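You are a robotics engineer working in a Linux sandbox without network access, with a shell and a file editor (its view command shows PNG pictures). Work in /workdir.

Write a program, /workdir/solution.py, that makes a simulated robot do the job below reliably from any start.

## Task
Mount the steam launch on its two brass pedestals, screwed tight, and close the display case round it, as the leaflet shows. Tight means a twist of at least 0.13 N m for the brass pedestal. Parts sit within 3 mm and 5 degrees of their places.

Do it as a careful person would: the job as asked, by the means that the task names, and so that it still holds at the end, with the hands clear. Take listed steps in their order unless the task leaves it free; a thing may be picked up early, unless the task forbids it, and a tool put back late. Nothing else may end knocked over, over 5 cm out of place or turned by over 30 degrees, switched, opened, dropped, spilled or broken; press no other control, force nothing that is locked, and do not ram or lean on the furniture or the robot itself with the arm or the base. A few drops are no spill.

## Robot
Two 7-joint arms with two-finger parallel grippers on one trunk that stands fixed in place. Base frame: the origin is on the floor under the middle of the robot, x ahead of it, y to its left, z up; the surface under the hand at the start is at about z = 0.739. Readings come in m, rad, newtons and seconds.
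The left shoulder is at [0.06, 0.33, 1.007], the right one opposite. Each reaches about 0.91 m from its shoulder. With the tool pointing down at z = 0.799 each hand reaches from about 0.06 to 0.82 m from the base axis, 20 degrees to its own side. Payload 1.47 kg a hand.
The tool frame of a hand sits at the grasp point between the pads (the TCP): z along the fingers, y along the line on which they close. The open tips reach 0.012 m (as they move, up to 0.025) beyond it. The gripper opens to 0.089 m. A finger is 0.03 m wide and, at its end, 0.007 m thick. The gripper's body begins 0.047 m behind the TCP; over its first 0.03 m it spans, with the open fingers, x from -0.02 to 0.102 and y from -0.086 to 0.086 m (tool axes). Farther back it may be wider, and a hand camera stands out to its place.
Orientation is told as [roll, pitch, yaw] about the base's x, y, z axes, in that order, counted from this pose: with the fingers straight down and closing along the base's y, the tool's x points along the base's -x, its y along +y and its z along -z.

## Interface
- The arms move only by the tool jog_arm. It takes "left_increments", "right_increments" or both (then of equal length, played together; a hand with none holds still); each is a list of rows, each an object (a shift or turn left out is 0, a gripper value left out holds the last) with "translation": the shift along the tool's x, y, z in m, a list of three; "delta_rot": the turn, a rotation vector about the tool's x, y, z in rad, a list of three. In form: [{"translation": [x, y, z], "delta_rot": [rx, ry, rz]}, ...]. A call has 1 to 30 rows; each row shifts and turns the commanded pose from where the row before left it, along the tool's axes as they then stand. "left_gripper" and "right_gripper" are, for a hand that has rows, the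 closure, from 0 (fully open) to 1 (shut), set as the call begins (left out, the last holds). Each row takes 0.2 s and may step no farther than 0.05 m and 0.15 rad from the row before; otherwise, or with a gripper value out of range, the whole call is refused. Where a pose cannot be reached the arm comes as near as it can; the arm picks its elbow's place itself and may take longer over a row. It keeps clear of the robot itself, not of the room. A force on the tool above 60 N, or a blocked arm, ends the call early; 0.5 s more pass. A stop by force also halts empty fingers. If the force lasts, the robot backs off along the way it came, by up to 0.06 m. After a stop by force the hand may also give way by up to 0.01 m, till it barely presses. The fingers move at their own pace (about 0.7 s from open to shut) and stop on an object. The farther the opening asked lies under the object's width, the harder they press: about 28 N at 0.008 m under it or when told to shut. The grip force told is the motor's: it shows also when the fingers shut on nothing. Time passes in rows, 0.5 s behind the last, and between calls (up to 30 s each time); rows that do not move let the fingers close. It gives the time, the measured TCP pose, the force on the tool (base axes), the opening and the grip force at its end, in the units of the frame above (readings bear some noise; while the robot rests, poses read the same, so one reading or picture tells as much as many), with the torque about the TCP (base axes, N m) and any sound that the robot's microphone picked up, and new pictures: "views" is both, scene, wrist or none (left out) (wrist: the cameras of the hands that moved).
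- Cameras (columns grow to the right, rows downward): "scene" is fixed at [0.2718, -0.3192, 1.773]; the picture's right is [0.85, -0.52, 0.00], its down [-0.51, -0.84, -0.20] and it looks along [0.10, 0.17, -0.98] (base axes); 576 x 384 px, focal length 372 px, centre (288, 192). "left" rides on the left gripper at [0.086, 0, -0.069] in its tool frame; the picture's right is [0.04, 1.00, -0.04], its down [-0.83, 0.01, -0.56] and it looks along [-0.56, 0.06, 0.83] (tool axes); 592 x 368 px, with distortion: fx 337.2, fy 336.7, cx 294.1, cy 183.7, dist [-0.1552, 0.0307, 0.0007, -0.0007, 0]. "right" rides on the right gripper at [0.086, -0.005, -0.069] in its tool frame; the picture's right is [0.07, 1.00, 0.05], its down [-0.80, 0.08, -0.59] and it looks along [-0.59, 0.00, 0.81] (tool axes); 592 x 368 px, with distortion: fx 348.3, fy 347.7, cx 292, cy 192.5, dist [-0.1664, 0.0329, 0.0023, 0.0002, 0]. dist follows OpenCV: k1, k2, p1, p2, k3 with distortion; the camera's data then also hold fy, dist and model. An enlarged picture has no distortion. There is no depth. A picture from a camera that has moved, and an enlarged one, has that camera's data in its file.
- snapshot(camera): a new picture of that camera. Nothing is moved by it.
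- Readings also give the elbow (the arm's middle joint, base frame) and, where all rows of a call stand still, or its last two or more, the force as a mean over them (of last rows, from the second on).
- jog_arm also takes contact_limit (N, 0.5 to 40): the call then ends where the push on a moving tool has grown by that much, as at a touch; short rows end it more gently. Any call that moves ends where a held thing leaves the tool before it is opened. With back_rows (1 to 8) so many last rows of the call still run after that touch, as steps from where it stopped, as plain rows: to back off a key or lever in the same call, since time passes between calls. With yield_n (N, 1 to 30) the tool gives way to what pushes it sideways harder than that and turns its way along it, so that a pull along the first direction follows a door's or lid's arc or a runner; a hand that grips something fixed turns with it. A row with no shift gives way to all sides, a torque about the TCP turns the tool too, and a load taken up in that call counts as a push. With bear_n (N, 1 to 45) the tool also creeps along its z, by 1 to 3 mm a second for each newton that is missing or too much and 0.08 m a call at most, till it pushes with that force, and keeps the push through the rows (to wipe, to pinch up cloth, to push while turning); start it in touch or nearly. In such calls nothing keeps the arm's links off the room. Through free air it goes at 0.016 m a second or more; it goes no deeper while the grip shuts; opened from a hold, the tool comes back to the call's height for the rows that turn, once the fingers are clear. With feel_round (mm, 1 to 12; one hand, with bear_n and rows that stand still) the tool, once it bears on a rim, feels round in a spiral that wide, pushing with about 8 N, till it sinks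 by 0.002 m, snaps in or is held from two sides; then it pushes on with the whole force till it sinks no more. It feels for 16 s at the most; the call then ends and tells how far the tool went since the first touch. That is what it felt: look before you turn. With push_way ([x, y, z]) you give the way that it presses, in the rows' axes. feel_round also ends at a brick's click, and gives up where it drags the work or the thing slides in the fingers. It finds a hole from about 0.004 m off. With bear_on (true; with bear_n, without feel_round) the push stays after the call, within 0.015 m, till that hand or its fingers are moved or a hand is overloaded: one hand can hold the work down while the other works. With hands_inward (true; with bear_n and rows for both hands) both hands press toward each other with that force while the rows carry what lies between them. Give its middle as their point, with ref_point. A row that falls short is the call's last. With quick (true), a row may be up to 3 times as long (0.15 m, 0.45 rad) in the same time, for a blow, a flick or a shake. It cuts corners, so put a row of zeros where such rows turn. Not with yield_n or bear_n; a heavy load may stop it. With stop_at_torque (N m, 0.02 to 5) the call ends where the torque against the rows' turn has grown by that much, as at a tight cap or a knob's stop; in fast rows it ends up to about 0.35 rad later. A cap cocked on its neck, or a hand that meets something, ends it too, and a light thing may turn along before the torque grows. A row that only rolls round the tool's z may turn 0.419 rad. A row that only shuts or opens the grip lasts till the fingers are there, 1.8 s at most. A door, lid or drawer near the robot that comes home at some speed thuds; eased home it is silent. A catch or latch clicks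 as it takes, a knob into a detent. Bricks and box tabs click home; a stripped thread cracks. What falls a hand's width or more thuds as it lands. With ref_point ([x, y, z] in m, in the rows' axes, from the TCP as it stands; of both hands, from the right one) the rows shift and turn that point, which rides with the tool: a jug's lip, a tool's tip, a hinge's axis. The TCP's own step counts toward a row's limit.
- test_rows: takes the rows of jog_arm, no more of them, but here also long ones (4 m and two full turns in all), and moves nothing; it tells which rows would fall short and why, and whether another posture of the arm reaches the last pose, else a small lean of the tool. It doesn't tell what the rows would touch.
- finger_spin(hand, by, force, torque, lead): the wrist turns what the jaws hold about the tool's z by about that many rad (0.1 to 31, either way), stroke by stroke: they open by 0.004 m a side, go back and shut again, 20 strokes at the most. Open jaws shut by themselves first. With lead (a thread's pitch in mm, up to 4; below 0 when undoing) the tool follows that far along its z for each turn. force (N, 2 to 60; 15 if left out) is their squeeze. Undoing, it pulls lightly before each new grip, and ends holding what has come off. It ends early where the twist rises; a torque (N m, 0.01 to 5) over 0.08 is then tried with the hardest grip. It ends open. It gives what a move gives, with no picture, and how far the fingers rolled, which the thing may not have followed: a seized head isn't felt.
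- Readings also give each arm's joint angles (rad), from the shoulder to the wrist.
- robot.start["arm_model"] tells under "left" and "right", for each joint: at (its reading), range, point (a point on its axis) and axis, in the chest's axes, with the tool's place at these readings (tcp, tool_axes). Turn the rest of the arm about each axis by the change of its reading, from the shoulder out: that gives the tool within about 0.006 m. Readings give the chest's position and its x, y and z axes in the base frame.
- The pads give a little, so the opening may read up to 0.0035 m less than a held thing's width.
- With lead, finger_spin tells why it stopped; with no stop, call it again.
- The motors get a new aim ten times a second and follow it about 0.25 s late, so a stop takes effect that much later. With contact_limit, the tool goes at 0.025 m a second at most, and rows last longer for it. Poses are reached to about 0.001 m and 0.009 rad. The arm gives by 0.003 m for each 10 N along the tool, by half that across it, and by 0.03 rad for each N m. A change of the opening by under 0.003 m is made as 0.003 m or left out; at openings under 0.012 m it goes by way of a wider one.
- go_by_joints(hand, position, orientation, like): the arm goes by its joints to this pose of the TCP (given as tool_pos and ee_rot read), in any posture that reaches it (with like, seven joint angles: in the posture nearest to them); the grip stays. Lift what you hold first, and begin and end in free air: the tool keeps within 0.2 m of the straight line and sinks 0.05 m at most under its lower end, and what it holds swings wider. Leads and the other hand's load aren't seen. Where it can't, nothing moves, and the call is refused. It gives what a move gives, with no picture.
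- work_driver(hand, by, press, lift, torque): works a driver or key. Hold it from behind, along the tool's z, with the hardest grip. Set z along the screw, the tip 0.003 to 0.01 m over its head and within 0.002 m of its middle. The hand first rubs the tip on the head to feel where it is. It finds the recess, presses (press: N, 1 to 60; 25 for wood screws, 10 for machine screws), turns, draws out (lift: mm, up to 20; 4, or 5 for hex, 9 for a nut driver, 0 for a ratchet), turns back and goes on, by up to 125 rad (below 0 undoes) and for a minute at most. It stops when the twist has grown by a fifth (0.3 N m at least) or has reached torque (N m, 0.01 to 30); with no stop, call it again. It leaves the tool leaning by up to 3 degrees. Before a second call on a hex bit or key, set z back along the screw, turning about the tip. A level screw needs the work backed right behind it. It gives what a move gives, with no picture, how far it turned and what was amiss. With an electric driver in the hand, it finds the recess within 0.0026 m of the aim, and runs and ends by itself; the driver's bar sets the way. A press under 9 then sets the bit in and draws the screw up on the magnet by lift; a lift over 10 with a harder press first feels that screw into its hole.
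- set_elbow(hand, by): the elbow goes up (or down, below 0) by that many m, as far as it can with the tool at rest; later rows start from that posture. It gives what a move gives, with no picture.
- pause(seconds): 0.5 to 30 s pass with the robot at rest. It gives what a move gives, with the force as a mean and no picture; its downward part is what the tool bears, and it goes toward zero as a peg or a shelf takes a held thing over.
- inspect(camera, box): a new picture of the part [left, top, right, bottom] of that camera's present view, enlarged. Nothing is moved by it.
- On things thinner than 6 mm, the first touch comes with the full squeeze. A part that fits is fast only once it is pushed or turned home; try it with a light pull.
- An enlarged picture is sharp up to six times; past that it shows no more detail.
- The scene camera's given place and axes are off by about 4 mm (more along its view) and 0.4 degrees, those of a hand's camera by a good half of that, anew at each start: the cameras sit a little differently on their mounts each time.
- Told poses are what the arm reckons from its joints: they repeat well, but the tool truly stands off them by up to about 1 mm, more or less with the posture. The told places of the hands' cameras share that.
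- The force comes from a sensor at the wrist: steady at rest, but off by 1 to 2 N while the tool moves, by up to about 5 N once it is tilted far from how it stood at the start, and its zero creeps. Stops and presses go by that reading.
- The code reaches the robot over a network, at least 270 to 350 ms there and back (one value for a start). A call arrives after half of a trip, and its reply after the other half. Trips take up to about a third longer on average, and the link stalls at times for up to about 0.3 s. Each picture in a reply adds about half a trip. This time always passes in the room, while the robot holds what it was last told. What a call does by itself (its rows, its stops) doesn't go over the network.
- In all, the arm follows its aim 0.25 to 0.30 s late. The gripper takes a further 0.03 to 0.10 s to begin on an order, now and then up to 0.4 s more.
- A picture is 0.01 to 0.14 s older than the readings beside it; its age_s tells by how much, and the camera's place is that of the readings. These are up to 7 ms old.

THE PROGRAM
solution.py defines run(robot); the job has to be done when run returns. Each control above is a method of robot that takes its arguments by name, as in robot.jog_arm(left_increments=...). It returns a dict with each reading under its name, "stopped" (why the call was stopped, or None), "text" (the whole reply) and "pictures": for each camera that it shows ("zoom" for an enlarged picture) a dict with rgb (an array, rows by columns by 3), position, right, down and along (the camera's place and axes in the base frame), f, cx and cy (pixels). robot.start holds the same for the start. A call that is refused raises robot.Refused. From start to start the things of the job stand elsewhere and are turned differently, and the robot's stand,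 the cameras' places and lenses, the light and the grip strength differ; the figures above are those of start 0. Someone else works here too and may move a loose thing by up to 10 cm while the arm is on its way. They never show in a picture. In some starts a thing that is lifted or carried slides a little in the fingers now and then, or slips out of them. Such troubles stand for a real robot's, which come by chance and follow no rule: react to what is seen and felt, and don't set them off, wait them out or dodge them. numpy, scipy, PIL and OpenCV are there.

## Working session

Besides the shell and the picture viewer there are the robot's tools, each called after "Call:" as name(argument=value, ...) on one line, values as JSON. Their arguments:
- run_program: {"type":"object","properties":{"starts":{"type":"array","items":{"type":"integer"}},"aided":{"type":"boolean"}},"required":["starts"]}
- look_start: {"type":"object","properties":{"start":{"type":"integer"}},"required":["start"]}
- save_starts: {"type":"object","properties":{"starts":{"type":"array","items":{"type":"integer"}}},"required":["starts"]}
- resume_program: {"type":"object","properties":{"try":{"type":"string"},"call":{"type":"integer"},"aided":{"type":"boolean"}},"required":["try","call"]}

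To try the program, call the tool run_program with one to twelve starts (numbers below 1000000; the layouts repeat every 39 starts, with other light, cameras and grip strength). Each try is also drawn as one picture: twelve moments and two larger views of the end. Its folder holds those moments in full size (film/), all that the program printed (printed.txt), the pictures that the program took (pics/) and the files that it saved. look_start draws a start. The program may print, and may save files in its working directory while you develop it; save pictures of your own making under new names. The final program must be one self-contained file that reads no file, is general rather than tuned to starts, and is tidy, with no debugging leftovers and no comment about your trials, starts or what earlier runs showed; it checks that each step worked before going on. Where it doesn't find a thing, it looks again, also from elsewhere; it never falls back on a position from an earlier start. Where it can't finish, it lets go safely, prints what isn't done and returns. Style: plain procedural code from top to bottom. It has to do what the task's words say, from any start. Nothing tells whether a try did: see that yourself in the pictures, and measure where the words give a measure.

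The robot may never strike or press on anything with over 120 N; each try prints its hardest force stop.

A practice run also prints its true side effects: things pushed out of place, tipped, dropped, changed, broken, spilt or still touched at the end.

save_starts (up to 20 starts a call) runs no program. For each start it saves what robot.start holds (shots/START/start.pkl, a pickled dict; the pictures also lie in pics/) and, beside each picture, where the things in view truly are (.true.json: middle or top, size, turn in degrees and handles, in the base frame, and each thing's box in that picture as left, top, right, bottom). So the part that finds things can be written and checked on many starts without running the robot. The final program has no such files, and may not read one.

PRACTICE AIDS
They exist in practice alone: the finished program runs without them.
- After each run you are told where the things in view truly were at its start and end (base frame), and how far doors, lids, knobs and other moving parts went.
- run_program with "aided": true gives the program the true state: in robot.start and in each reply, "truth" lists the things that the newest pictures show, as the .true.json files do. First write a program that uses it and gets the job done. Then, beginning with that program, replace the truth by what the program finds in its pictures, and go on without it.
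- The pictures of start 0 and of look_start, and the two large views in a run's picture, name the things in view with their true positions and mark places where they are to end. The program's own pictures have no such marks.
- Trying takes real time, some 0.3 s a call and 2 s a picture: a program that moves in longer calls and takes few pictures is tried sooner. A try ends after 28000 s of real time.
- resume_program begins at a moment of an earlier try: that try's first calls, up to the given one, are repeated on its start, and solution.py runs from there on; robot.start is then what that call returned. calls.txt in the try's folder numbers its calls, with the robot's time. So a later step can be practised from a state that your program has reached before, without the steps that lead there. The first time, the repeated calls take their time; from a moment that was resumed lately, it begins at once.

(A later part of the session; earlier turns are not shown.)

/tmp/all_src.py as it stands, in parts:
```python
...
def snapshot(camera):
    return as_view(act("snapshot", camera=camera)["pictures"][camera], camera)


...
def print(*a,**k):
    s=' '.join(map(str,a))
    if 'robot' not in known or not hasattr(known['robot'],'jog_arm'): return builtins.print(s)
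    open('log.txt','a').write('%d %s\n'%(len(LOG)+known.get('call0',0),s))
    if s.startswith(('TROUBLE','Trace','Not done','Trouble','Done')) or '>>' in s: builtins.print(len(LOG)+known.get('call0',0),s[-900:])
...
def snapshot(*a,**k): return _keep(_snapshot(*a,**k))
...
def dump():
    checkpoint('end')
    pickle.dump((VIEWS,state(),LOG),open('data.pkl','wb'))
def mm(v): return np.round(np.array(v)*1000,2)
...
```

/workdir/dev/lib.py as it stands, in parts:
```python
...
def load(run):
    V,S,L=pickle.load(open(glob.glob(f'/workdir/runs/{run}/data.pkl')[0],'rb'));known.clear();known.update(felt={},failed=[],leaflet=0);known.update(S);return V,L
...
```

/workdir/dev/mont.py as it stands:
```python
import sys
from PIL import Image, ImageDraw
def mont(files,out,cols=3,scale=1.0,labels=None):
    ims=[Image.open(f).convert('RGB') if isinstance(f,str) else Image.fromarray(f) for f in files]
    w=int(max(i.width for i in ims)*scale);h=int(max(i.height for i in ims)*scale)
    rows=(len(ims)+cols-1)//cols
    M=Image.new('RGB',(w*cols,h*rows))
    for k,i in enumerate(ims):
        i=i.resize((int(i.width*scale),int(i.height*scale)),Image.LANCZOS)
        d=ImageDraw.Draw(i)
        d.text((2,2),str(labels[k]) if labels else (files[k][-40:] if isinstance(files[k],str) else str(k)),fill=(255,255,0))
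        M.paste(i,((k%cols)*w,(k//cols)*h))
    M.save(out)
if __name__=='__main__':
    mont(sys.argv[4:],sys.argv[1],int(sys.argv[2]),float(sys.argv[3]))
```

```bash
cd /workdir/dev && cat src/82_* src/84_* src/90_* src/99_* devtail.py exp9.py lib.py
```

```text
# ---------------------------------------------------------------- the pedestals

def upright(name):
    return known["at"][name][2, 2] > 0.85


def screwing_pose(seat, yaw):
    """The tool pose for a pedestal that stands at the seat, with the camera heading that way."""
    return tips_at(seat + 3.5 * MM * Z, -Z, level(yaw - np.pi / 2), foot_width())


def free_sector(hand, seat):
    """The first heading and the size of the widest clockwise swing that the hand can make round the seat."""
    step = np.pi / 36
    yaws = heading(shoulder_of(hand) - seat) - step * np.arange(1, 72)
    tools = np.array([screwing_pose(seat + 0.001 * Z, yaw) for yaw in yaws])
    posts = distance_to(np.array([carry(tool, hand_balls(hand, 0.036)[:, :3]) for tool in tools]),
                        [(SHAPES["base"][2:6], known["at"]["base"])]) - hand_balls(hand, 0.036)[:, 3]
    free = (ease(hand, tools) > 0.2) & (posts.min(1) > 0.008) & (room(hand, tools, 0.036, ["base", *PEDESTALS]) > 0.01)
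    runs = ndimage.label(free)[0]
    widest = np.flatnonzero(runs == np.argmax(np.bincount(runs, minlength=2)[1:]) + 1)
    return (yaws[widest[0]], step * (len(widest) - 1)) if len(widest) else (0, 0)


def seat_of(name):
    return spot(known["at"]["base"], (PEDESTALS[name] * STUD_X, 0, FLOOR))


def stroke_for(hand, name):
    """The heading at which the strokes begin, and their length: a whole number of the foot's flats."""
    first, size = free_sector(hand, seat_of(name))
    stroke = min(size // FLAT - 1, 6) * FLAT
    return first - (size - stroke - FLAT) / 2 - 0.2 * FLAT, stroke


def plan_screwing(name):
    """The best hand and grip for taking an upright pedestal and screwing it down; None if there is no way."""
    if not upright(name):
        return None
    plans, grips = [], foot_grips()
    tools = known["at"][name] @ np.array([grip["tool"] for grip in grips])
    for hand in HANDS:
        first, stroke = stroke_for(hand, name)
        merit = (merit_of(hand, tools, grips[0]["open"], [name]) - 0.05 * effort(hand, tools) + stroke
                 + ease(hand, raised(screwing_pose(seat_of(name), first - stroke / 2), 0.1))
                 + 10 * on_stud(name) * tools[:, :3, 0] @ level(first))
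        if stroke > 0.9 * FLAT and merit.max() > -50:
            plans.append((merit.max(), hand, grips[merit.argmax()]))
    return max(plans, key=lambda plan: plan[0])[1:] if plans else None


def put_on_stud(hand, name, yaw):
    """Lower the held pedestal till the stud is in its bore."""
    bring(hand, raised(screwing_pose(seat_of(name), yaw), 0.08))
    check_base(hand)
    glide(hand, raised(screwing_pose(seat_of(name), yaw), 0.04))
    check_base(hand)
    look_in_hand(hand)
    frame = known["at"][name]
    goal = pose((turn(np.cross(frame[:3, 2], Z)) @ frame)[:3, :3], seat_of(name))
    for offset in [0 * X] + [1.3 * MM * level(angle) for angle in np.arange(6) * np.pi / 3]:
        glide(hand, shift(offset + 0.015 * Z) @ tool_for(hand, goal), 0.01)
        lower(hand, 0.015, 8, 0.003)
        print("   on stud", rel(goal, known["at"][name]), force(hand))  # DEV
        if height_over(name, goal) < 0.0074:
            return
    raise Trouble(f"the {name} does not go on its stud")


def spin(hand, by, step, sink=0.0, wait=0, **options):
    """Turn clockwise about the upright through the pedestal, after some rows of rest."""
    start, count = known["aim"][hand], int(abs(by) / step) + 1
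    shares = np.r_[np.zeros(wait), np.arange(1, count + 1) / count]
    middle = carry(start, 0.02 * Z)
    return follow(hand, [raised(turn_about(middle, -share * by * Z) @ start, -share * sink) for share in shares],
                  **options)


def tighten(hand, stroke, idle):
    """Turn on in small steps, holding the base down. True once the twist is well over what is asked."""
    set_fingers(hand, 0)
    press(hand, 5, idle[0], 0.004)
    most = gone = 0
    while gone < stroke and (gone < 0.3 or most > 0.06):
        step = 0.08 if most < 0.11 else 0.035
        spin(hand, step, 0.03)
        now, gone = abs(twist(hand) - idle[1]), gone + step
        print("   tight", round(now, 3), force(hand), opening(hand))  # DEV
        if now > 0.21 or (most > 0.16 and now < most - 0.03):
            return True
        most = max(most, now)
    return False


def screw_down(hand, name, stroke, idle, free):
    """Turn the pedestal stroke by stroke, gripping flat after flat, till it is tight. free tells if it is loose."""
    del known["held"][hand]
    known["aim"][hand] = tool = tool_pose(hand)
    ready = turn_about(carry(tool, 0.02 * Z), np.cross(tool[:3, 2], -Z)) @ tool
    centred = screwing_pose(known["at"][name][:3, 3] - 0.5 * MM * Z, heading(tool[:3, 0]))
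    if np.any(np.greater(apart(centred @ shift(0.02 * Z), tool @ shift(0.02 * Z)), (0.0018, 0.03))):
        set_fingers(hand, foot_width() + 0.01)
        move(hand, ready := centred)
    for _ in range(int(32 / stroke) + 6):
        if free:
            free = spin(hand, stroke, 0.15, 0.0008 + PITCH * stroke / 2 / np.pi, 3, width=0, stop_at_torque=0.07)
        elif tighten(hand, stroke, idle):
            return
        else:
            free = abs(twist(hand) - idle[1]) < 0.06
        print("   stroke", free, rel(ready, tool_pose(hand)), force(hand), twist(hand), opening(hand))  # DEV
        if abs(opening(hand) - foot_width()) > 0.002:
            raise Trouble(f"the {name} has come off its stud")
        gone = (heading(ready[:3, 0]) - heading(tool_pose(hand)[:3, 0]) + 0.5) % (2 * np.pi) - 0.5
        back = np.round(gone / FLAT - 0.3) * FLAT
        spin(hand, -back, 0.4, -0.0008, 3, width=foot_width() + 0.01)
        ready, known["aim"][hand] = raised(ready, -PITCH * back / 2 / np.pi), tool_pose(hand)
        move(hand, ready @ turn((gone - back) * Z))
    raise Trouble(f"the {name} does not get tight")


def on_stud(name):
    return upright(name) and np.linalg.norm(known["at"][name][:3, 3] - seat_of(name)) < 0.005


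def mount_pedestal(name):
    if holder(name) and known["held"][holder(name)][1][2, 2] > -0.95:
        put_back(holder(name))
    hand = holder(name) or fetch(name, plan_screwing, stand_up)
    first, stroke = stroke_for(hand, name)
    print("   sector", hand, first, stroke)  # DEV
    idle, fresh = (force(hand)[2], twist(hand)), not on_stud(name)
    if fresh:
        lift_off(hand)
        idle = force(hand)[2], twist(hand)
        put_on_stud(hand, name, first)
    screw_down(hand, name, stroke, idle, fresh)
    known["at"][name] = pose(tool_pose(hand)[:3, :3] @ TOOL_DOWN, seat_of(name))
    known["aim"][hand] = tool_pose(hand)
    set_fingers(hand, foot_width() + 0.012)
    lift(hand, 0.04)
    seen = glance(hand, "base", CREEPING, SLIDING) and glance(hand, name, (5e-4, 5e-4, 0.01, 1e-4, 1e-4, 0.2))
    lift(hand, 0.08, 0.03)
    if not seen or not on_stud(name):
        raise Trouble(f"the {name} does not sit on its stud")
    known["mounted"][name] = shift(sized((PEDESTALS[name] * STUD_X, 0, FLOOR)))




# ---------------------------------------------------------------- the launch, the panes and the lid

def mount_launch(name):
    hand = holder(name)
    if not hand:
        hand = fetch(name, plan_launch, lay_out_launch)
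        lift_off(hand, 0.04)
    bring(hand, raised(tool_for(hand, launch_goal()), 0.11))
    check_base(hand)
    look_in_hand(hand)
    glide(hand, raised(tool_for(hand, launch_goal()), 0.035))
    feel_in(hand, launch_goal(), sized(KEEL), [(0, 0, 0), (2, 0, 0), (-2, 0, 0), (0, 2, 0), (0, -2, 0)])
    lower(hand, 0.015, 10)
    print("   push", rel(launch_goal(), known["at"][name]), force(hand))  # DEV
    let_go(hand, 0.012, 0.1)
    confirm(hand, name, launch_goal())


def slide_pane_in(name, sides, costs=0):
    depth = sized(POST_TOP - FLOOR)
    hand = holder(name)
    if not hand:
        hand = fetch(name, lambda pane: plan_pane(pane, sides, costs), rack_pane)
        in_grooves = known["at"][name][2, 2] > 0.99 and height_over(name, known["at"]["base"]) > 0.016
        lift_off(hand, max(0.03, in_grooves * (0.01 - height_over(name, in_base(0, 0, POST_TOP)))))
    way = handiest(hand, slot_frames(name, sides), depth + 0.015, costs)
    above = raised(tool_for(hand, slot_frames(name, sides)[way]), depth + 0.015)
    inward = shift(-0.03 * sides[way // 2] * known["at"]["base"][:3, int("long" in name)])
    bring(hand, inward @ above)
    check_base(hand)
    come_to_watch(hand)
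    watch_pane(hand)
    goal = slot_frames(name, sides)[way]
    above = raised(tool_for(hand, goal), depth + 0.015)
    if above[2, 3] > known["aim"][hand][2, 3]:
        glide(hand, within_reach(hand, inward @ above)[0])
    glide(hand, above)
    skew = 1.6 / PANE_LENGTH[kind_of(name)]
    offsets = [(0, 0, 0), (0, 0.8, 0), (0, -0.8, 0), (0.9, 0, 0), (-0.9, 0, 0), (0, 0, skew), (0, 0, -skew)]
    feel_in(hand, goal, depth, offsets, watch_pane)
    park(other(hand))
    lower(hand, height_over(name, goal) + 0.008, 8, 0.005)
    print("   down", rel(goal, known["at"][name]), force(hand), known["reading"][hand + "_wrist_torque"])  # DEV
    if height_over(name, goal) > 0.025:
        lift(hand, depth + 0.015 - height_over(name, goal), 0.008)
        raise Trouble(f"the {name} sticks")
    let_go(hand, 0.012, 0.05)
    confirm(hand, name, goal)


def mount_pane(name):
    """Put a pane in the side that suits it and its twin; a side that is hard to reach is served from the other."""
    def toil(pane, side):
        return -(plan_pane(pane, [side]) or (0, 0, -20))[2]

    twin, sides = twin_of(name), free_sides(name)
    if slots_of(name) and not holder(name):
        confirm(nearer_hand(middle_of(name)), name, slot_frames(name, slots_of(name))[0])
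    elif len(sides) == 2:
        slide_pane_in(name, sides, np.repeat([min(toil(twin, -side), 2) for side in sides], 2))
    else:
        if not holder(name) and toil(name, sides[0]) > 2 + toil(twin, sides[0]) + toil(name, -sides[0]):
            slide_pane_in(twin, sides)
        slide_pane_in(name, free_sides(name))


def mount_lid(name):
    hand = holder(name)
    if not hand:
        hand = fetch(name, plan_lid, lambda lid: relay(lid, knob_grips(), *open_places(lid, [np.eye(4)])))
        lift_off(hand, 0.04)
    look_in_hand(hand)
    way = handiest(hand, lid_goals(), 0.035)
    bring(hand, raised(tool_for(hand, lid_goals()[way]), 0.035))
    check_base(hand)
    goal = lid_goals()[way]
    feel_in(hand, goal, sized(LID_REBATE), [(0, 0, 0), (0, 1.2, 0), (0, -1.2, 0), (1.2, 0, 0), (-1.2, 0, 0)])
    lower(hand, 0.01, 10)
    print("   push", rel(goal, known["at"][name]), force(hand))  # DEV
    let_go(hand, 0.014, 0.05)
    confirm(hand, name, goal)




# ---------------------------------------------------------------- the job

def secure_panes():
    """A pane that stands loose beside its slot in the rack would topple at the first jolt, so it is put in."""
    for hand in [*known["held"]]:
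        put_back(hand)
    for name in RACK:
        if not racked(name):
            find("left", name)
            if not racked(name):
                rack_pane(name)


def mount_pair(kind, mount):
    """Begin with one that is held, else with one that was tried less or is out of the rack: it may be in the way."""
    names = [name for name in PARTS if kind_of(name) == kind and name not in known["mounted"]]
    names.sort(key=lambda name: (not holder(name), known["tried"].count(name), name in RACK and racked(name)))
    for name in names:
        known["tried"].append(name)
        mount(name)
        checkpoint(name[0] + name[-1])  # DEV


def back_off():
    """Stop pushing, and take each hand off whatever it is at."""
    for hand in HANDS:
        if not is_parked(hand):
            relieve(hand)
            if hand in known["held"]:
                rise_clear(hand, opening(hand))
            elif opening(hand) < 0.07:
                set_fingers(hand, opening(hand) + 0.008 * (known["reading"][hand + "_grasp_force"] > 5))
                rise_clear(hand, FULL_OPENING)


def insist(step, *arguments):
    """Do a step, and again from wherever it went wrong; a part that gives trouble twice is taken anew."""
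    held_through = 0
    for attempt in range(ATTEMPTS):
        try:
            if attempt:
                back_off()
                held_through = (held_through + 1) * len(known["held"])
                if held_through > 1:
                    held_through = 0
                    put_back(*known["held"])
                    find(nearer_hand(middle_of("base")), "base")
                for name in sorted(known["lost"] & {"base", *PARTS}):
                    find(nearer_hand(middle_of(name)), name)
            step(*arguments)
            return True
        except (Trouble, known["robot"].Refused) as trouble:
            print(f"Trouble: {trouble}")
            checkpoint("t%d" % (len(LOG) + known.get("call0", 0)))  # DEV
    return False


def clear_hands():
    for hand in [*known["held"], *HANDS]:
        try:
            back_off()
            put_back(hand) if hand in known["held"] else park(hand)
        except (Trouble, known["robot"].Refused) as trouble:
            print(f"Trouble: {trouble}")


def run(robot):
    wake(robot)
    steps = [(survey,), (secure_panes,), (mount_pair, "pedestal", mount_pedestal), (mount_launch, "launch"),
             (mount_pair, "short pane", mount_pane), (mount_pair, "long pane", mount_pane), (mount_lid, "lid")]
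    for step in steps:
        if not insist(*step):
            break
    clear_hands()
    missing = [name for name in PARTS if name not in known["mounted"]]
    print("Not done, still to be mounted: " + ", ".join(missing) if missing else "Done: the launch is in its case.")
# ---- development helpers
import pickle, time
np.set_printoptions(precision=4, suppress=True, linewidth=160)
LOG = []
import builtins,os
def print(*a,**k):
    s=' '.join(map(str,a))
    if 'robot' not in known or not hasattr(known['robot'],'jog_arm'): return builtins.print(s)
    open('log.txt','a').write('%d %s\n'%(len(LOG)+known.get('call0',0),s))
    if s.startswith(('TROUBLE','Trace','Not done','Trouble','Done')) or '>>' in s: builtins.print(len(LOG)+known.get('call0',0),s[-900:])
_act = act
def act(control, **a):
    assert len(LOG)<1300,'too many calls'
    try:
        r = _act(control, **a)
    except known['robot'].Refused as e:
        print('REFUSED', control, e); raise
    except Trouble:
        LOG.append((control, a, {k: v for k, v in known['reading'].items() if k != 'pictures'})); raise
    LOG.append((control, a, {k: v for k, v in r.items() if k != 'pictures'}))
    if r['stopped'] and 'was asked' not in r['stopped'] and 'amount asked' not in r['stopped']: print('   [%d] stop:' % len(LOG), r['stopped'][:150])
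    for l in r['text'].split('\n'):
        if l and control!='set_elbow' and not l.startswith(('left_','right_','chest','left joints','right joints','time','stopped','taken','stops so far','hardest press','head pan')) and 'cx and cy' not in l: print('   [%d] >> %s'%(len(LOG),l[:160]))
    return r
def extra():
    return [l for l in known['reading']['text'].split('\n') if not l.startswith(('left_', 'right_', 'chest', 'left joints', 'right joints'))]
def truth(name):
    return [t for t in known['reading']['truth'] if t['name'] == name]

VIEWS=[]
_snapshot,_close_up=snapshot,close_up
def _keep(v):
    v['call']=len(LOG); v['at']={k:f.copy() for k,f in known['at'].items()}; VIEWS.append(v); return v
def snapshot(*a,**k): return _keep(_snapshot(*a,**k))
def close_up(*a,**k): return _keep(_close_up(*a,**k))
def state(): return {k:v for k,v in known.items() if k!='robot'}
def checkpoint(tag):
    import copy
    print('== checkpoint',tag,'call',len(LOG)+known.get('call0',0),'t',known['reading']['time_s'],'cpu',round(time.process_time()))
    pickle.dump(dict(state(),call0=len(LOG)+known.get('call0',0)),open('ck_%s.pkl'%tag,'wb'))
def resume(robot,path):
    known.clear(); known.update(failed=[],leaflet=0); known.update(pickle.load(open(path,'rb')),robot=robot); known['reading'].update(robot.start)
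def dump():
    checkpoint('end')
    pickle.dump((VIEWS,state(),LOG),open('data.pkl','wb'))
def mm(v): return np.round(np.array(v)*1000,2)
def rel(a,b):
    e=inverse(a)@b; return '%s mm %s mrad'%(mm(e[:3,3]),np.round(turn_of(e)*1000,1))
def truth_frames(T=None):
    out={};n={}
    names={'display case base':'base','model steam launch':'launch','display case lid':'lid','brass pedestal':'pedestal','long pane':'long pane','short pane':'short pane','display case project board':'board'}
    for t in (T or known['reading']['truth']):
        k=names.get(t['name'])
        if not k: continue
        F=shift(t['centre'])@turn(Z*np.radians(t['yaw']))
        if k=='board': F=F@turn(Z*np.pi/2)@shift(Z*(.0117-t['size'][2]/2))
        else: F=F@turn(X*np.radians(t['tilt'] if 'pane' not in k else 0))@shift(-Z*t['size'][2]/2)
        if k in('pedestal','long pane','short pane'): n[k]=n.get(k,0)+1; k+=' %d'%n[k]
        out[k]=F
    return out
def err(n,F):
    T=known['reading'].get('truth')
    if not T: return ''
    c=corners_of(n);m=(c.min(0)+c.max(0))/2
    d=[carry(F,m)-carry(G,m) for k,G in truth_frames([t for t in T if 'centre' in t and 'yaw' in t]).items() if kind_of(k)==kind_of(n)]
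    return 'err %s'%mm(min(d,key=np.linalg.norm)).round(1) if d else ''

def true_hold(h):
    if 'truth' in known['reading']:
        n=known['held'][h][0];snapshot(h)
        print('   hold',n,err(n,known['at'][n]),[(t.get('tilt'),t['yaw']) for t in known['reading']['truth'] if t['name']==kind_of(n) and np.linalg.norm(t['centre']-middle_of(n))<.03])

# ---- fault injection: FAULTS maps a part's name to a list of row counts after which it is dropped
FAULTS={}
_act2=act
def act(control, **a):
    for h,(n,g) in list(known.get('held',{}).items()):
        rows=a.get(h+'_increments')
        if control=='jog_arm' and rows and FAULTS.get(n):
            k=FAULTS[n][0]
            if k>=len(rows): FAULTS[n][0]-=len(rows); continue
            FAULTS[n].pop(0)
            w=opening(h)
            if k: _act2(control,**{h+'_increments':rows[:k]})
            print('   FAULT',n,tool_pose(h)[:3,3])
            _act2(control,**{h+'_increments':rows[k:k+3],h+'_gripper':1-(w+.012)/FULL_OPENING})
            r=_act2(control,**{h+'_increments':[{'translation':[0,0,0]}]*2,h+'_gripper':1.0})
            r['stopped']='dropped'
            return r
    return _act2(control,**a)

def run(robot):
  import traceback
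  global ATTEMPTS
  ATTEMPTS=TRIES
  try:
    if RESUME: resume(robot,RESUME)
    else: wake(robot)
    if RESUME and 'ck_t' in RESUME: back_off()
    for tag,*a in [('survey',survey),('secure',secure_panes),('peds',mount_pair,'pedestal',mount_pedestal),('launch',mount_launch,'launch'),
      ('shorts',mount_pair,'short pane',mount_pane),('longs',mount_pair,'long pane',mount_pane),('lid',mount_lid,'lid')]:
        if tag in known['done']: continue
        if not insist(*a): return
        known['done'].append(tag);checkpoint(tag)
        if tag==UNTIL: return
    for h in HANDS: park(h)
    print('Done')
  except Exception: print(traceback.format_exc())
  finally: dump()
import glob,pickle,json
src=''.join(open(f).read() for f in sorted(glob.glob('/workdir/dev/src/*.py')))+open('/workdir/dev/devtail.py').read()
open('/tmp/all_src.py','w').write(src)
exec(compile(src,'/tmp/all_src.py','exec'))
from mont import mont
def shot_truth(s):
    T={}
    for f in glob.glob('/workdir/shots/%s/pics/*.true.json'%s):
        d=json.load(open(f))
        for t in (d if isinstance(d,list) else d['things']):
            if 'centre' in t: T[(t['name'],tuple(t['centre']))]=t
    return list(T.values())
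SHOTS=sorted(int(x.split('/')[-1]) for x in glob.glob('/workdir/shots/*'))
def load(run):
    V,S,L=pickle.load(open(glob.glob(f'/workdir/runs/{run}/data.pkl')[0],'rb'));known.clear();known.update(felt={},failed=[],leaflet=0);known.update(S);return V,L
def draw(v,at,col=(255,0,255)):
    im=v['rgb'].copy()
    for n,F in at.items():
        P=visible_edges(v,shape_of(n),F,[])[0]
        if len(P):
            for p in project(v,place(F,P)): im[int(round(p[1])),int(round(p[0]))]=col; im[int(round(p[1])),int(round(p[0]))+1]=col
    return im
def heat(m): return np.clip(np.stack([m*90+0,m*90,-m*90],-1),0,255).astype(np.uint8)
def mid(n,F):
    c=corners_of(n);return carry(F,(c.min(0)+c.max(0))/2)
def why(h,tool,w,ign,lim=.004):
    c,r=arm_balls(h,tool[None],w,*postures(h,tool[None])[2:])
    for nm,th in [(m,(shape_of(m),F)) for m,F in known['at'].items() if m not in ign]+[('sur%d'%j,([x],known['at']['board'])) for j,x in enumerate(SURROUNDINGS)]:
        d=(distance_to(c,[th])-r)[0]
        if d.min()<lim: print('  ',nm,mm(d.min()),mm(carry(inverse(tool),c[0,d.argmin()])))
def calls(L,a,b,h):
    c0=known.get('call0',0)-len(L) if False else 0
    for i in range(a-1,b):
        c,x,r=L[i]
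        if h+'_tool_pos' in r: print(i+1,c[:4],len(x.get(h+'_increments',[])),x.get('contact_limit',''),mm(r[h+'_tool_pos']),r[h+'_contact_force'],mm(r[h+'_grip_width']),(r['stopped'] or '')[:70])
def ck(run,tag): known.update(pickle.load(open(f'/workdir/runs/{run}/ck_{tag}.pkl','rb')))
```

```bash
cd /workdir/dev && cat lg r; ls ../runs | tail -20; ls ../runs/036_start24 ../runs/036_start24/film; ./lg 036_start24 80 150 | cut -c1-190
```

```text
#!/bin/bash
grep -v "  elbow\|  stroke\|  tight\|checkpoint t${4:+\\|$4}" /workdir/runs/$1/log.txt | awk "\$1>=${2:-0} && \$1<=${3:-9999}" | sed 's/  */ /g;s/\[ /[/g;s/; the commanded.*//;s/np.float64//g' | cut -c1-150
#!/bin/bash
# run a python snippet from stdin with lib loaded
cd /workdir/dev; (echo "exec(open('/workdir/dev/lib.py').read())"; cat) > /workdir/dev/_snip$$.py; python3 /workdir/dev/_snip$$.py "$@"; rm /workdir/dev/_snip$$.py
033_start29
033_start8
034_start22
034_start25
034_start29
034_start31
034_start33
034_start8
035_start15
035_start19
035_start21
035_start23
035_start31
035_start8
036_start19
036_start21
036_start24
036_start27
036_start28
036_start30
../runs/036_start24:
calls.txt
ck_end.pkl
ck_launch.pkl
ck_p1.pkl
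ck_p2.pkl
ck_peds.pkl
ck_s1.pkl
ck_secure.pkl
ck_survey.pkl
ck_t258.pkl
ck_t265.pkl
ck_t301.pkl
ck_t318.pkl
ck_t322.pkl
ck_t326.pkl
ck_t330.pkl
ck_t334.pkl
ck_t338.pkl
ck_t342.pkl
data.pkl
film
film.png
log.txt
pics
printed.txt
solution.py

../runs/036_start24/film:
00_0s.png
01_25s.png
02_73s.png
03_96s.png
04_124s.png
05_200s.png
06_252s.png
07_364s.png
08_464s.png
09_578s.png
10_799s.png
11_887s.png
83 down 0.97 [-0.49 -0.85 -0.62] mm [-1.1 3.1 0.7] mrad [-0.3 0.6 2.5]
93 measure pedestal 1 right 0.95 err [0.2 -0.2 -0.9] 1.0
95 glance pedestal 1 [0.94] [-0.17 0.25 0.18] mm [-0. 0. -0.] mrad err [-0.2 -0.2 -0.7]
98 grip pedestal 1 right 23.7 23.85 0 [0.7 -0.38 0.3 ] mm [5.7 0.7 -0.4] mrad [-0.3 -0.1 0. ]
98 sector right -3.2948407874196595 3.141592653589793
101 glance base [0.94, 0.95] [0.04 -0.45 0. ] mm [0. 0. 0.4] mrad err [0.6 -0.4 -0.2]
103 glance base [0.84, 0.84] [-0.33 -0.2 0. ] mm [0. -0. 0.1] mrad err [0.5 -0. -0.2]
104 in hand pedestal 1 0.98 [0.54 -0.5 0.33] mm [-5.8 3.5 -12.3] mrad err [-0.4 -0.6 0.3]
106 on stud [0.28 -0.25 3.18] mm [1.3 -0.7 2. ] mrad [-3.4 -1.6 6.1]
142 glance base [0.89, 0.9] [0.33 0.75 0. ] mm [0. -0. -26.2] mrad err [0.1 -0.5 -0.2]
143 glance pedestal 1 [0.94] [-0.27 -0.53 0.17] mm [-0. -0. 14.8] mrad err [-0.1 -0.4 0.3]
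144 == checkpoint p1 call 144 t 386.0 cpu 46
149 measure pedestal 2 right 0.97 err [0.3 0.2 0.2] 0.001
149 plan pedestal 2 [('right', -0.94, 0.0), ('left', -1.21, 0.0)]
```

```bash
cd /workdir/dev && cat ../runs/036_start24/printed.txt | tail -30; ./r <<'E'
V,L=load('036_start24')
for i in range(104,145):
    c,x,r=L[i]
    h='right'
    if h+'_tool_pos' in r:
        print(i+1,c[:4],len(x.get(h+'_increments',[])),len(x.get('left_increments',[])),r['time_s'],mm(r[h+'_tool_pos']),np.round(r[h+'_ee_rot'],3),r[h+'_contact_force'],r[h+'_wrist_torque'],mm(r[h+'_grip_width']),r['left_contact_force'],(r['stopped'] or '')[:30])
    if 'truth' in r and c in('inspect','snapshot'):
        print('   ',[(t['name'][-8:],t.get('centre'),t.get('yaw')) for t in r['truth'] if 'board' in t['name'] or 'base' in t['name'] or 'launch' in t['name']])
E
```

```text
258 Trouble: there is no way to carry the short pane 1
265 Trouble: there is no way to carry the short pane 2
301 Trouble: there is no way to carry the short pane 2
318 Trouble: there is no way to carry the short pane 2
322 Trouble: there is no way to carry the short pane 2
326 Trouble: there is no way to carry the short pane 2
330 Trouble: there is no way to carry the short pane 2
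334 Trouble: there is no way to carry the short pane 2
338 Trouble: there is no way to carry the short pane 2
342 Trouble: there is no way to carry the short pane 2
105 jog_ 3 0 281.0 [ 571.7 -145.7  809. ] [-0.005  0.005 -0.157] [0.0, 0.1, -0.1] [-0.03, -0.01, 0.01] 23.7 [0.0, 0.2, 0.0] 
106 jog_ 6 0 283.2 [ 571.  -146.1  796.9] [-0.007  0.005 -0.155] [-3.4, -1.6, 6.1] [0.02, 0.09, 0.02] 23.7 [0.0, 0.2, 0.0] 
107 jog_ 24 0 288.9 [ 572.3 -146.6  796.7] [-0.005  0.007  2.988] [-2.5, -1.3, 9.0] [-0.07, 0.19, 0.03] 23.7 [0.1, 0.2, 0.1] 
108 jog_ 11 0 292.6 [ 571.2 -145.6  792. ] [-0.011  0.005 -0.152] [0.3, -0.2, 0.2] [0.02, 0.04, 0.02] 34.0 [0.0, 0.2, 0.0] 
109 jog_ 1 0 293.7 [ 571.1 -146.6  796.7] [ 0.     0.    -0.157] [-0.1, -0.1, 0.0] [0.0, -0.01, 0.01] 34.0 [0.0, 0.2, 0.0] 
110 jog_ 24 0 300.4 [ 570.2 -145.7  796.5] [ 0.    -0.001  2.981] [-3.9, 0.9, 4.7] [-0.11, 0.03, 0.03] 24.1 [-0.1, 0.2, 0.0] 
111 jog_ 11 0 304.1 [ 571.4 -146.5  796.2] [ 0.004 -0.004 -0.155] [-0.1, 0.1, 0.1] [-0.02, -0.01, 0.01] 34.0 [-0.2, 0.2, 0.1] 
112 jog_ 1 0 305.3 [ 570.3 -146.6  796. ] [ 0.     0.005 -0.159] [0.2, 0.1, 0.1] [-0.02, 0.03, 0.01] 34.0 [0.0, 0.2, 0.0] 
113 jog_ 24 0 311.5 [ 571.1 -146.5  795.6] [-0.002 -0.003  2.976] [1.0, 0.4, 3.6] [0.01, -0.08, 0.02] 24.1 [-0.1, 0.2, -0.1] 
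114 jog_ 11 0 314.8 [ 570.4 -146.5  794.9] [-0.002 -0.002 -0.159] [0.0, 0.4, -0.1] [-0.08, -0.01, 0.0] 34.0 [0.0, 0.1, 0.0] 
115 jog_ 1 0 315.9 [ 570.3 -146.6  794.7] [-0.002  0.    -0.164] [0.0, 0.4, 0.0] [-0.06, 0.0, 0.01] 34.0 [-0.1, 0.2, 0.0] 
116 jog_ 24 0 323.0 [ 569.6 -145.   794.8] [-0.003 -0.003  2.972] [-3.1, -0.5, 5.5] [-0.07, 0.03, 0.02] 24.1 [-0.1, 0.2, 0.1] 
117 jog_ 11 0 326.8 [ 570.9 -146.1  793.8] [ 0.004  0.005 -0.168] [0.5, -0.3, -0.2] [0.01, 0.06, 0.01] 34.0 [-0.1, 0.1, 0.1] 
118 jog_ 1 0 328.0 [ 571.1 -146.2  795.2] [ 0.002  0.003 -0.169] [0.2, 0.1, -0.3] [-0.03, 0.02, 0.01] 34.0 [-0.1, 0.3, 0.0] 
119 jog_ 24 0 334.4 [ 570.4 -145.9  794.6] [ 0.    -0.005  2.971] [-0.7, 0.1, 2.4] [0.2, 0.07, 0.01] 24.1 [-0.1, 0.3, 0.1] 
120 jog_ 11 0 337.6 [ 570.4 -145.6  793.9] [-0.005 -0.002 -0.167] [0.0, 0.5, -0.2] [-0.08, 0.0, 0.01] 34.0 [0.2, 0.2, 0.1] 
121 jog_ 1 0 338.7 [ 570.7 -146.9  795.3] [ 0.003  0.002 -0.171] [0.1, 0.2, 0.0] [-0.04, 0.01, 0.0] 34.0 [-0.1, 0.1, 0.1] 
122 jog_ 24 0 344.6 [ 570.7 -146.5  795.1] [-0.002  0.     2.965] [-3.5, -1.0, 5.2] [-0.02, 0.03, 0.03] 24.1 [-0.1, 0.2, 0.1] 
123 jog_ 11 0 348.5 [ 571.5 -147.4  793.8] [-0.002  0.005 -0.171] [0.6, -0.3, 0.1] [0.04, 0.07, 0.01] 34.0 [0.2, 0.2, 0.1] 
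124 jog_ 1 0 349.6 [ 570.3 -145.6  794.9] [ 0.002 -0.004 -0.181] [-0.2, 0.0, 0.0] [-0.02, -0.02, 0.01] 34.0 [0.0, 0.1, 0.1] 
125 jog_ 24 0 355.9 [ 571.  -145.9  794. ] [0.    0.005 2.964] [-1.3, -1.7, 4.7] [-0.08, 0.06, 0.03] 23.7 [0.0, 0.2, 0.0] 
126 jog_ 11 0 359.7 [ 570.2 -145.1  793.6] [ 0.007 -0.003 -0.173] [0.2, 0.3, -0.2] [-0.06, 0.03, 0.0] 34.0 [-0.1, 0.1, 0.0] 
127 jog_ 1 0 360.8 [ 571.1 -146.4  792.9] [-0.005  0.003 -0.178] [-0.2, 0.4, 0.0] [-0.07, -0.05, 0.02] 34.0 [0.1, 0.3, 0.0] 
128 jog_ 24 0 363.8 [ 571.2 -146.6  793.3] [-0.005  0.004 -0.738] [-0.1, 0.5, 0.0] [-0.03, 0.04, -0.08] 23.7 [0.0, 0.2, -0.1] stopped in row 8 (right hand):
129 jog_ 5 0 365.8 [ 571.2 -146.4  794.6] [-0.005  0.002 -0.215] [0.1, 0.3, 0.1] [-0.06, 0.0, 0.02] 34.0 [0.0, 0.2, 0.0] 
130 jog_ 1 0 367.0 [ 571.1 -146.8  793.6] [-0.005  0.002 -0.217] [-0.1, 0.3, 0.0] [-0.06, -0.03, 0.02] 34.0 [0.0, 0.3, 0.0] 
131 jog_ 2 0 368.6 [ 571.4 -146.8  793.9] [ 0.002  0.003 -0.217] [0.6, -0.5, 0.1] [-0.07, -0.03, 0.02] 23.7 [0.0, 0.2, 0.0] 
132 jog_ 2 0 369.9 [ 571.4 -146.8  793.9] [ 0.002  0.003 -0.215] [-1.3, -1.4, 4.6] [-0.09, 0.05, 0.01] 24.1 [0.0, 0.2, 0.0] 
133 jog_ 3 0 371.5 [ 571.4 -146.8  793.9] [ 0.002  0.003 -0.288] [-1.5, -1.5, 3.6] [-0.04, 0.07, 0.13] 23.7 [-0.1, 0.2, -0.1] 
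134 jog_ 2 0 372.8 [ 571.4 -146.8  793.9] [ 0.002  0.004 -0.325] [-1.5, -1.6, 3.6] [-0.04, 0.07, 0.13] 23.7 [0.0, 0.2, 0.0] 
135 jog_ 2 0 374.2 [ 571.4 -146.8  793.9] [ 0.002  0.003 -0.36 ] [-1.7, -1.8, 3.8] [-0.04, 0.03, 0.14] 23.7 [-0.1, 0.2, 0.0] 
136 jog_ 2 0 375.5 [ 571.4 -146.8  793.9] [ 0.002  0.004 -0.395] [-1.7, -1.5, 4.0] [-0.07, 0.04, 0.14] 23.7 [0.0, 0.1, 0.0] 
137 jog_ 2 0 376.8 [ 571.4 -146.8  793.9] [ 0.001  0.003 -0.429] [-1.6, -2.0, 4.2] [0.0, 0.06, 0.15] 23.7 [0.0, 0.2, -0.1] 
138 jog_ 2 0 378.1 [ 571.4 -146.8  793.9] [ 0.002  0.003 -0.462] [-1.6, -1.9, 3.8] [-0.02, 0.07, 0.14] 23.7 [0.0, 0.3, -0.1] 
139 jog_ 2 0 379.5 [ 571.6 -146.9  793.9] [ 0.     0.002 -0.49 ] [-1.1, -1.6, 3.8] [-0.12, 0.07, 0.38] 23.7 [0.0, 0.2, -0.1] 
140 jog_ 2 0 381.4 [ 571.6 -146.9  793.9] [ 0.     0.002 -0.489] [0.1, 0.4, -0.1] [-0.08, 0.01, 0.01] 35.9 [0.0, 0.1, 0.0] 
141 jog_ 4 0 383.2 [ 571.1 -146.9  832. ] [ 0.     0.002 -0.501] [0.7, 0.4, 0.2] [-0.08, 0.09, 0.01] 35.9 [0.0, 0.2, 0.0] 
    [('ase base', [0.583, -0.105, 0.812], -106.0), ('m launch', [0.424, 0.01, 0.768], -104.0), ('ct board', [0.525, -0.133, 0.75], -102.0)]
    [('ase base', [0.583, -0.105, 0.812], -106.0), ('m launch', [0.424, 0.01, 0.768], -104.0), ('ct board', [0.525, -0.133, 0.75], -102.0)]
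144 jog_ 3 0 386.0 [ 571.2 -146.9  911.7] [ 0.     0.002 -0.503] [0.1, -0.1, -0.4] [-0.01, 0.02, 0.02] 35.9 [0.0, 0.2, -0.1] 
145 go_b 0 0 388.1 [ 571.5 -146.4  912.2] [ 0.001  0.007 -0.501] [-0.1, 0.0, 0.0] [0.0, -0.02, 0.02] 35.9 [0.1, 0.1, 0.0] 
```

View /workdir/runs/036_start24/film.png

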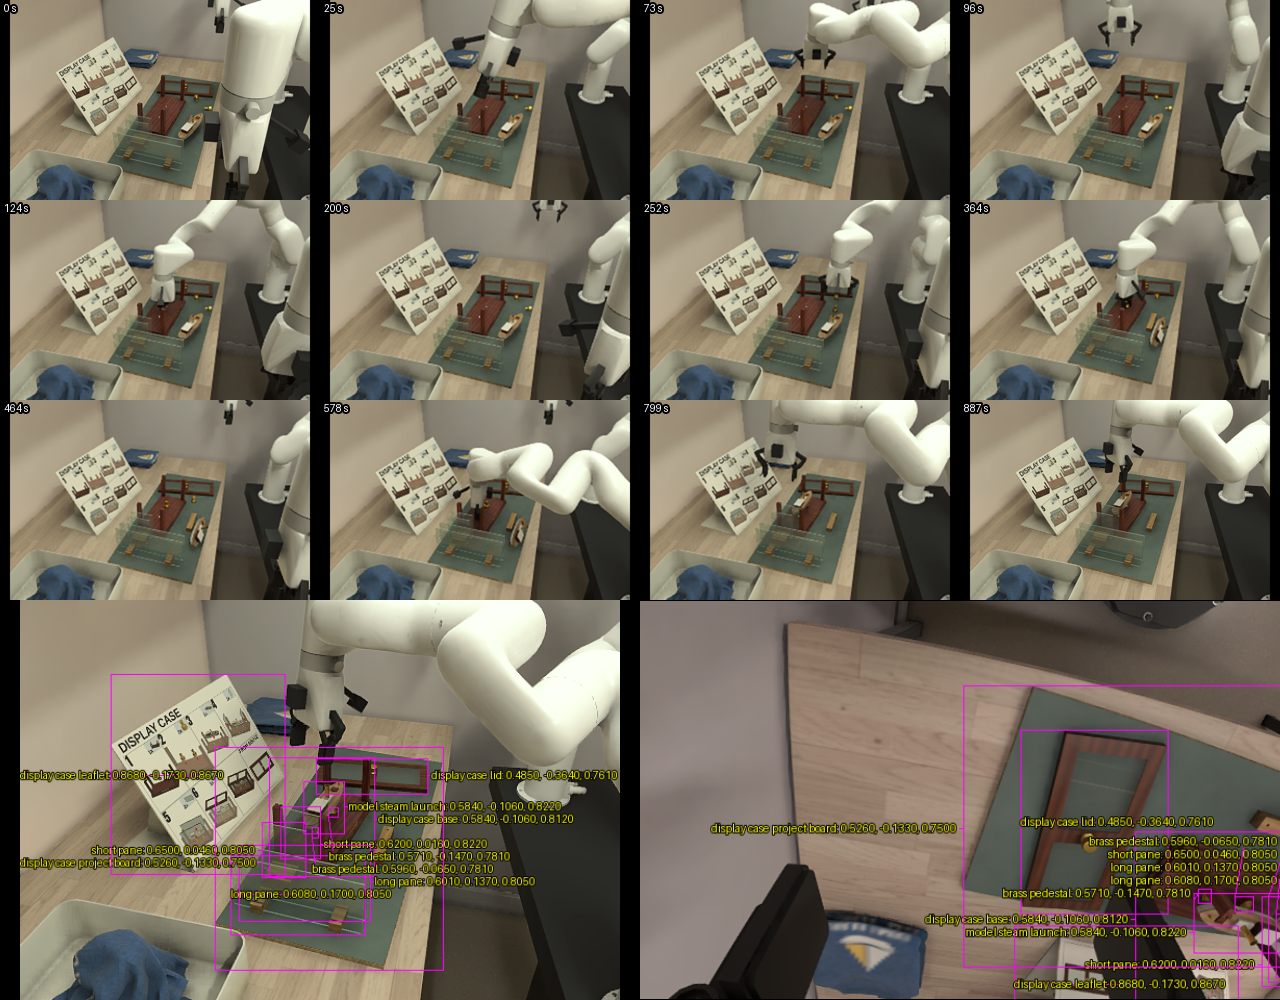

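```bash
cd /workdir && cat > solution.py <<'E'
def run(robot):
    for cam in ("scene","right"):
        r=robot.snapshot(camera=cam)
        print(r.get('time_s'),[(t['name'][-8:],t.get('centre'),t.get('yaw'),t.get('tilt')) for t in r['truth'] if 'board' in t['name'] or 'base' in t['name'] or 'launch' in t['name'] or 'lid' in t['name']])
E
cd dev; ./r <<'E'
V,L=load('036_start24')
for i in range(60,143):
    c,x,r=L[i]
    if 'truth' in r and c in('inspect','snapshot'):
        print(i+1,[(t['name'][-8:],t.get('centre'),t.get('yaw')) for t in r['truth'] if 'board' in t['name'] or 'lid' in t['name'] or 'launch' in t['name']])
E
```

```text
63 [('m launch', [0.455, 0.006, 0.789], -117.0), ('case lid', [0.49, -0.352, 0.761], 177.0), ('ct board', [0.531, -0.116, 0.75], -101.0)]
65 [('m launch', [0.455, 0.006, 0.789], -117.0), ('case lid', [0.49, -0.352, 0.761], 177.0), ('ct board', [0.531, -0.116, 0.75], -101.0)]
68 [('m launch', [0.455, 0.006, 0.789], -117.0), ('case lid', [0.49, -0.352, 0.761], 177.0), ('ct board', [0.531, -0.116, 0.75], -101.0)]
70 [('m launch', [0.455, 0.006, 0.789], -117.0), ('case lid', [0.49, -0.352, 0.761], 177.0), ('ct board', [0.531, -0.116, 0.75], -101.0)]
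76 [('m launch', [0.455, 0.006, 0.789], -117.0), ('case lid', [0.49, -0.352, 0.761], 177.0), ('ct board', [0.531, -0.116, 0.75], -101.0)]
91 [('m launch', [0.455, 0.006, 0.789], -117.0), ('case lid', [0.49, -0.352, 0.761], 177.0), ('ct board', [0.531, -0.116, 0.75], -101.0)]
93 [('m launch', [0.455, 0.006, 0.789], -117.0), ('case lid', [0.49, -0.352, 0.761], 177.0), ('ct board', [0.531, -0.116, 0.75], -101.0)]
95 [('m launch', [0.455, 0.006, 0.789], -117.0), ('case lid', [0.49, -0.352, 0.761], 177.0), ('ct board', [0.531, -0.116, 0.75], -101.0)]
101 [('m launch', [0.455, 0.006, 0.789], -117.0), ('case lid', [0.49, -0.352, 0.761], 177.0), ('ct board', [0.531, -0.116, 0.75], -101.0)]
103 [('m launch', [0.455, 0.006, 0.789], -117.0), ('case lid', [0.49, -0.352, 0.761], 177.0), ('ct board', [0.531, -0.116, 0.75], -101.0)]
104 [('m launch', [0.455, 0.006, 0.789], -117.0), ('case lid', [0.49, -0.352, 0.761], 177.0), ('ct board', [0.531, -0.116, 0.75], -101.0)]
142 [('m launch', [0.424, 0.01, 0.768], -104.0), ('case lid', [0.485, -0.364, 0.761], 178.0), ('ct board', [0.525, -0.133, 0.75], -102.0)]
143 [('m launch', [0.424, 0.01, 0.768], -104.0), ('case lid', [0.485, -0.364, 0.761], 178.0), ('ct board', [0.525, -0.133, 0.75], -102.0)]
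```

Call:
resume_program(try="036_start24", call=110, aided=true)

```text
start 24: the program ran to its end; ended at 302 s after 2 calls; force stops 0; side effects: pedestal is still touched; picture: runs/037_start24/film.png
truly, at the start (base frame, m): display case base middle [0.582, -0.105, 0.812], turned -105.0 degrees; model steam launch middle [0.455, 0.006, 0.789], turned -117.0 degrees; display case lid middle [0.49, -0.352, 0.761], turned 177.0 degrees; long pane middle [0.61, 0.191, 0.805], turned -11.0 degrees; short pane middle [0.66, 0.099, 0.805], turned -11.0 degrees; long pane middle [0.603, 0.158, 0.805], turned -11.0 degrees; short pane middle [0.653, 0.066, 0.805], turned -11.0 degrees; brass pedestal middle [0.381, -0.17, 0.757], turned 88.0 degrees; brass pedestal middle [0.433, -0.25, 0.757], turned 13.0 degrees; display case project board middle [0.531, -0.116, 0.75], turned -101.0 degrees
truly, at the end (base frame, m): display case base middle [0.582, -0.104, 0.812], turned -106.0 degrees; model steam launch middle [0.424, 0.01, 0.768], turned -104.0 degrees; display case lid middle [0.485, -0.364, 0.761], turned 178.0 degrees; long pane middle [0.608, 0.17, 0.805], turned -12.0 degrees; short pane middle [0.657, 0.08, 0.805], turned -12.0 degrees; long pane middle [0.601, 0.137, 0.805], turned -12.0 degrees; short pane middle [0.65, 0.047, 0.805], turned -12.0 degrees; brass pedestal middle [0.57, -0.145, 0.783], turned -87.0 degrees; brass pedestal middle [0.429, -0.261, 0.757], turned 10.0 degrees; display case project board middle [0.525, -0.133, 0.75], turned -102.0 degrees; display case leaflet middle [0.868, -0.173, 0.867], turned -106.0 degrees
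None [('ase base', [0.582, -0.104, 0.812], -106.0, 0), ('m launch', [0.424, 0.01, 0.768], -104.0, 56), ('case lid', [0.485, -0.364, 0.761], 178.0, 0), ('ct board', [0.525, -0.133, 0.75], -102.0, 0)]
None [('ase base', [0.582, -0.104, 0.812], -106.0, 0), ('m launch', [0.424, 0.01, 0.768], -104.0, 56), ('case lid', [0.485, -0.364, 0.761], 178.0, 0), ('ct board', [0.525, -0.133, 0.75], -102.0, 0)]
```

```bash
cd /workdir/dev; ./r <<'E'
V,L=load('036_start24')
pickle.dump([(c,x) for c,x,r in L[104:110]],open('/workdir/dev/rep.pkl','wb'))
for c,x,r in L[104:108]: print({k:v for k,v in x.items() if 'incr' not in k}, r['text'][-400:])
E
cd /workdir && cat > solution.py <<'E'
import pickle
def run(robot):
    def show():
        r=robot.snapshot(camera="right")
        print([(t['name'][-8:],t.get('centre'),t.get('yaw'),t.get('tilt')) for t in r['truth'] if 'board' in t['name'] or 'base' in t['name'] or 'launch' in t['name']])
    show()
    for c,x in pickle.load(open('/workdir/dev/rep.pkl','rb')):
        r=getattr(robot,c)(**x); print(r['right_contact_force'],r['right_wrist_torque'],[l for l in r['text'].split('\n') if 'hardest' in l]); show()
E
```

```text
{} ight_contact_force: [0.0, 0.1, -0.1]
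right_wrist_torque: [-0.03, -0.01, 0.01]
right_grip_width: 0.0237
right_grasp_force: 28.1
right_joint angles: [-0.105, 0.506, 0.494, 1.909, -0.326, 0.813, -2.417]
right_elbow: [0.244, -0.324, 1.241]
right joints allow a turn about the tool's z of: [6.283, -1.047]
chest position: [0.0, -0.0, 1.0069]
chest axes: [[1.0, 0.0, 0.0], [0.0, 1.0, 0.0], [0.0, 0.0, 1.0]]
{'contact_limit': 8} t_force: [-3.4, -1.6, 6.1]
right_wrist_torque: [0.02, 0.09, 0.02]
right_grip_width: 0.0237
right_grasp_force: 27.9
right_joint angles: [-0.098, 0.529, 0.483, 1.915, -0.344, 0.787, -2.409]
right_elbow: [0.249, -0.324, 1.2371]
right joints allow a turn about the tool's z of: [6.283, -1.047]
chest position: [-0.0002, -0.0, 1.0069]
chest axes: [[1.0, 0.0, 0.0002], [0.0, 1.0, 0.0], [-0.0002, 0.0, 1.0]]
{'stop_at_torque': 0.07, 'right_gripper': 1.0} ct_force: [-2.5, -1.3, 9.0]
right_wrist_torque: [-0.07, 0.19, 0.03]
right_grip_width: 0.0237
right_grasp_force: 27.4
right_joint angles: [0.417, 0.468, -0.079, 1.941, 0.056, 0.726, 0.457]
right_elbow: [0.225, -0.261, 1.2451]
right joints allow a turn about the tool's z of: [3.142, -4.189]
chest position: [-0.0002, -0.0, 1.0069]
chest axes: [[1.0, 0.0, 0.0002], [0.0, 1.0, 0.0], [-0.0002, 0.0, 1.0]]
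{'right_gripper': 0.6188245515759307} contact_force: [0.3, -0.2, 0.2]
right_wrist_torque: [0.02, 0.04, 0.02]
right_grip_width: 0.034
right_grasp_force: 0.1
right_joint angles: [-0.12, 0.548, 0.513, 1.911, -0.38, 0.789, -2.386]
right_elbow: [0.253, -0.3279, 1.233]
right joints allow a turn about the tool's z of: [6.283, -1.047]
chest position: [0.0001, -0.0, 1.0069]
chest axes: [[1.0, 0.0, -0.0001], [0.0, 1.0, 0.0], [0.0001, 0.0, 1.0]]
```

Call:
resume_program(try="036_start24", call=104, aided=true)

```text
start 24: the program ran to its end; ended at 304 s after 13 calls; force stops 0; side effects: pedestal is still touched; picture: runs/038_start24/film.png
truly, at the start (base frame, m): display case base middle [0.582, -0.105, 0.812], turned -105.0 degrees; model steam launch middle [0.455, 0.006, 0.789], turned -117.0 degrees; display case lid middle [0.49, -0.352, 0.761], turned 177.0 degrees; long pane middle [0.61, 0.191, 0.805], turned -11.0 degrees; short pane middle [0.66, 0.099, 0.805], turned -11.0 degrees; long pane middle [0.603, 0.158, 0.805], turned -11.0 degrees; short pane middle [0.653, 0.066, 0.805], turned -11.0 degrees; brass pedestal middle [0.381, -0.17, 0.757], turned 88.0 degrees; brass pedestal middle [0.433, -0.25, 0.757], turned 13.0 degrees; display case project board middle [0.531, -0.116, 0.75], turned -101.0 degrees
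truly, at the end (base frame, m): display case base middle [0.583, -0.105, 0.812], turned -106.0 degrees; model steam launch middle [0.425, 0.009, 0.768], turned -105.0 degrees; display case lid middle [0.486, -0.362, 0.761], turned 177.0 degrees; long pane middle [0.608, 0.171, 0.805], turned -12.0 degrees; short pane middle [0.657, 0.08, 0.805], turned -12.0 degrees; long pane middle [0.601, 0.137, 0.805], turned -12.0 degrees; short pane middle [0.65, 0.047, 0.805], turned -12.0 degrees; brass pedestal middle [0.571, -0.146, 0.783], turned -89.0 degrees; brass pedestal middle [0.429, -0.257, 0.756], turned 52.0 degrees; display case project board middle [0.525, -0.133, 0.75], turned -102.0 degrees; display case leaflet middle [0.868, -0.173, 0.867], turned -106.0 degrees
[('ase base', [0.582, -0.105, 0.812], -105.0, 0), ('m launch', [0.455, 0.006, 0.789], -117.0, 0), ('ct board', [0.531, -0.116, 0.75], -101.0, 0)]
[0.1, 0.0, -0.5] [-0.01, 0.02, 0.02] []
[('ase base', [0.582, -0.105, 0.812], -105.0, 0), ('m launch', [0.455, 0.006, 0.789], -117.0, 0), ('ct board', [0.531, -0.116, 0.75], -101.0, 0)]
[-0.5, 0.2, 0.3] [-0.06, -0.04, 0.02] []
[('ase base', [0.583, -0.105, 0.812], -105.0, 0), ('m launch', [0.455, 0.006, 0.789], -117.0, 0), ('ct board', [0.531, -0.116, 0.75], -101.0, 0)]
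[-1.5, 1.8, 4.3] [-0.08, 0.11, 0.03] []
[('ase base', [0.583, -0.104, 0.812], -106.0, 0), ('m launch', [0.425, 0.009, 0.768], -105.0, 56), ('ct board', [0.525, -0.133, 0.75], -102.0, 0)]
[0.0, 0.4, -0.4] [-0.07, 0.0, 0.01] []
[('ase base', [0.583, -0.104, 0.812], -106.0, 0), ('m launch', [0.425, 0.009, 0.768], -105.0, 56), ('ct board', [0.525, -0.133, 0.75], -102.0, 0)]
[-0.1, -0.1, 0.2] [0.0, -0.01, 0.01] []
[('ase base', [0.583, -0.104, 0.812], -106.0, 0), ('m launch', [0.425, 0.009, 0.768], -105.0, 56), ('ct board', [0.525, -0.133, 0.75], -102.0, 0)]
[-1.0, -0.6, 4.1] [-0.01, 0.08, 0.02] []
[('ase base', [0.583, -0.105, 0.812], -106.0, 0), ('m launch', [0.425, 0.009, 0.768], -105.0, 56), ('ct board', [0.525, -0.133, 0.75], -102.0, 0)]
```

```bash
cd /workdir && cat > solution.py <<'E'
import pickle
def run(robot):
    def show(r):
        print('   ',[(t['name'][-4:],t.get('centre'),t.get('yaw'),t.get('tilt')) for t in r['truth'] if 'board' in t['name'] or 'base' in t['name'] or ('pedestal' in t['name'] and t['centre'][0]>.5)])
    C=pickle.load(open('/workdir/dev/rep.pkl','rb'))
    for c,x in C[:2]:
        r=getattr(robot,c)(**x)
    rows=C[2][1]['right_increments']
    for i in range(0,24,3):
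        r=robot.jog_arm(right_increments=rows[i:i+3],views='wrist',right_gripper=1.0)
        print(i,r['right_tool_pos'],r['right_contact_force'],r['right_wrist_torque'],r['right_grip_width']); show(r)
E
```

```text
(no output)
```

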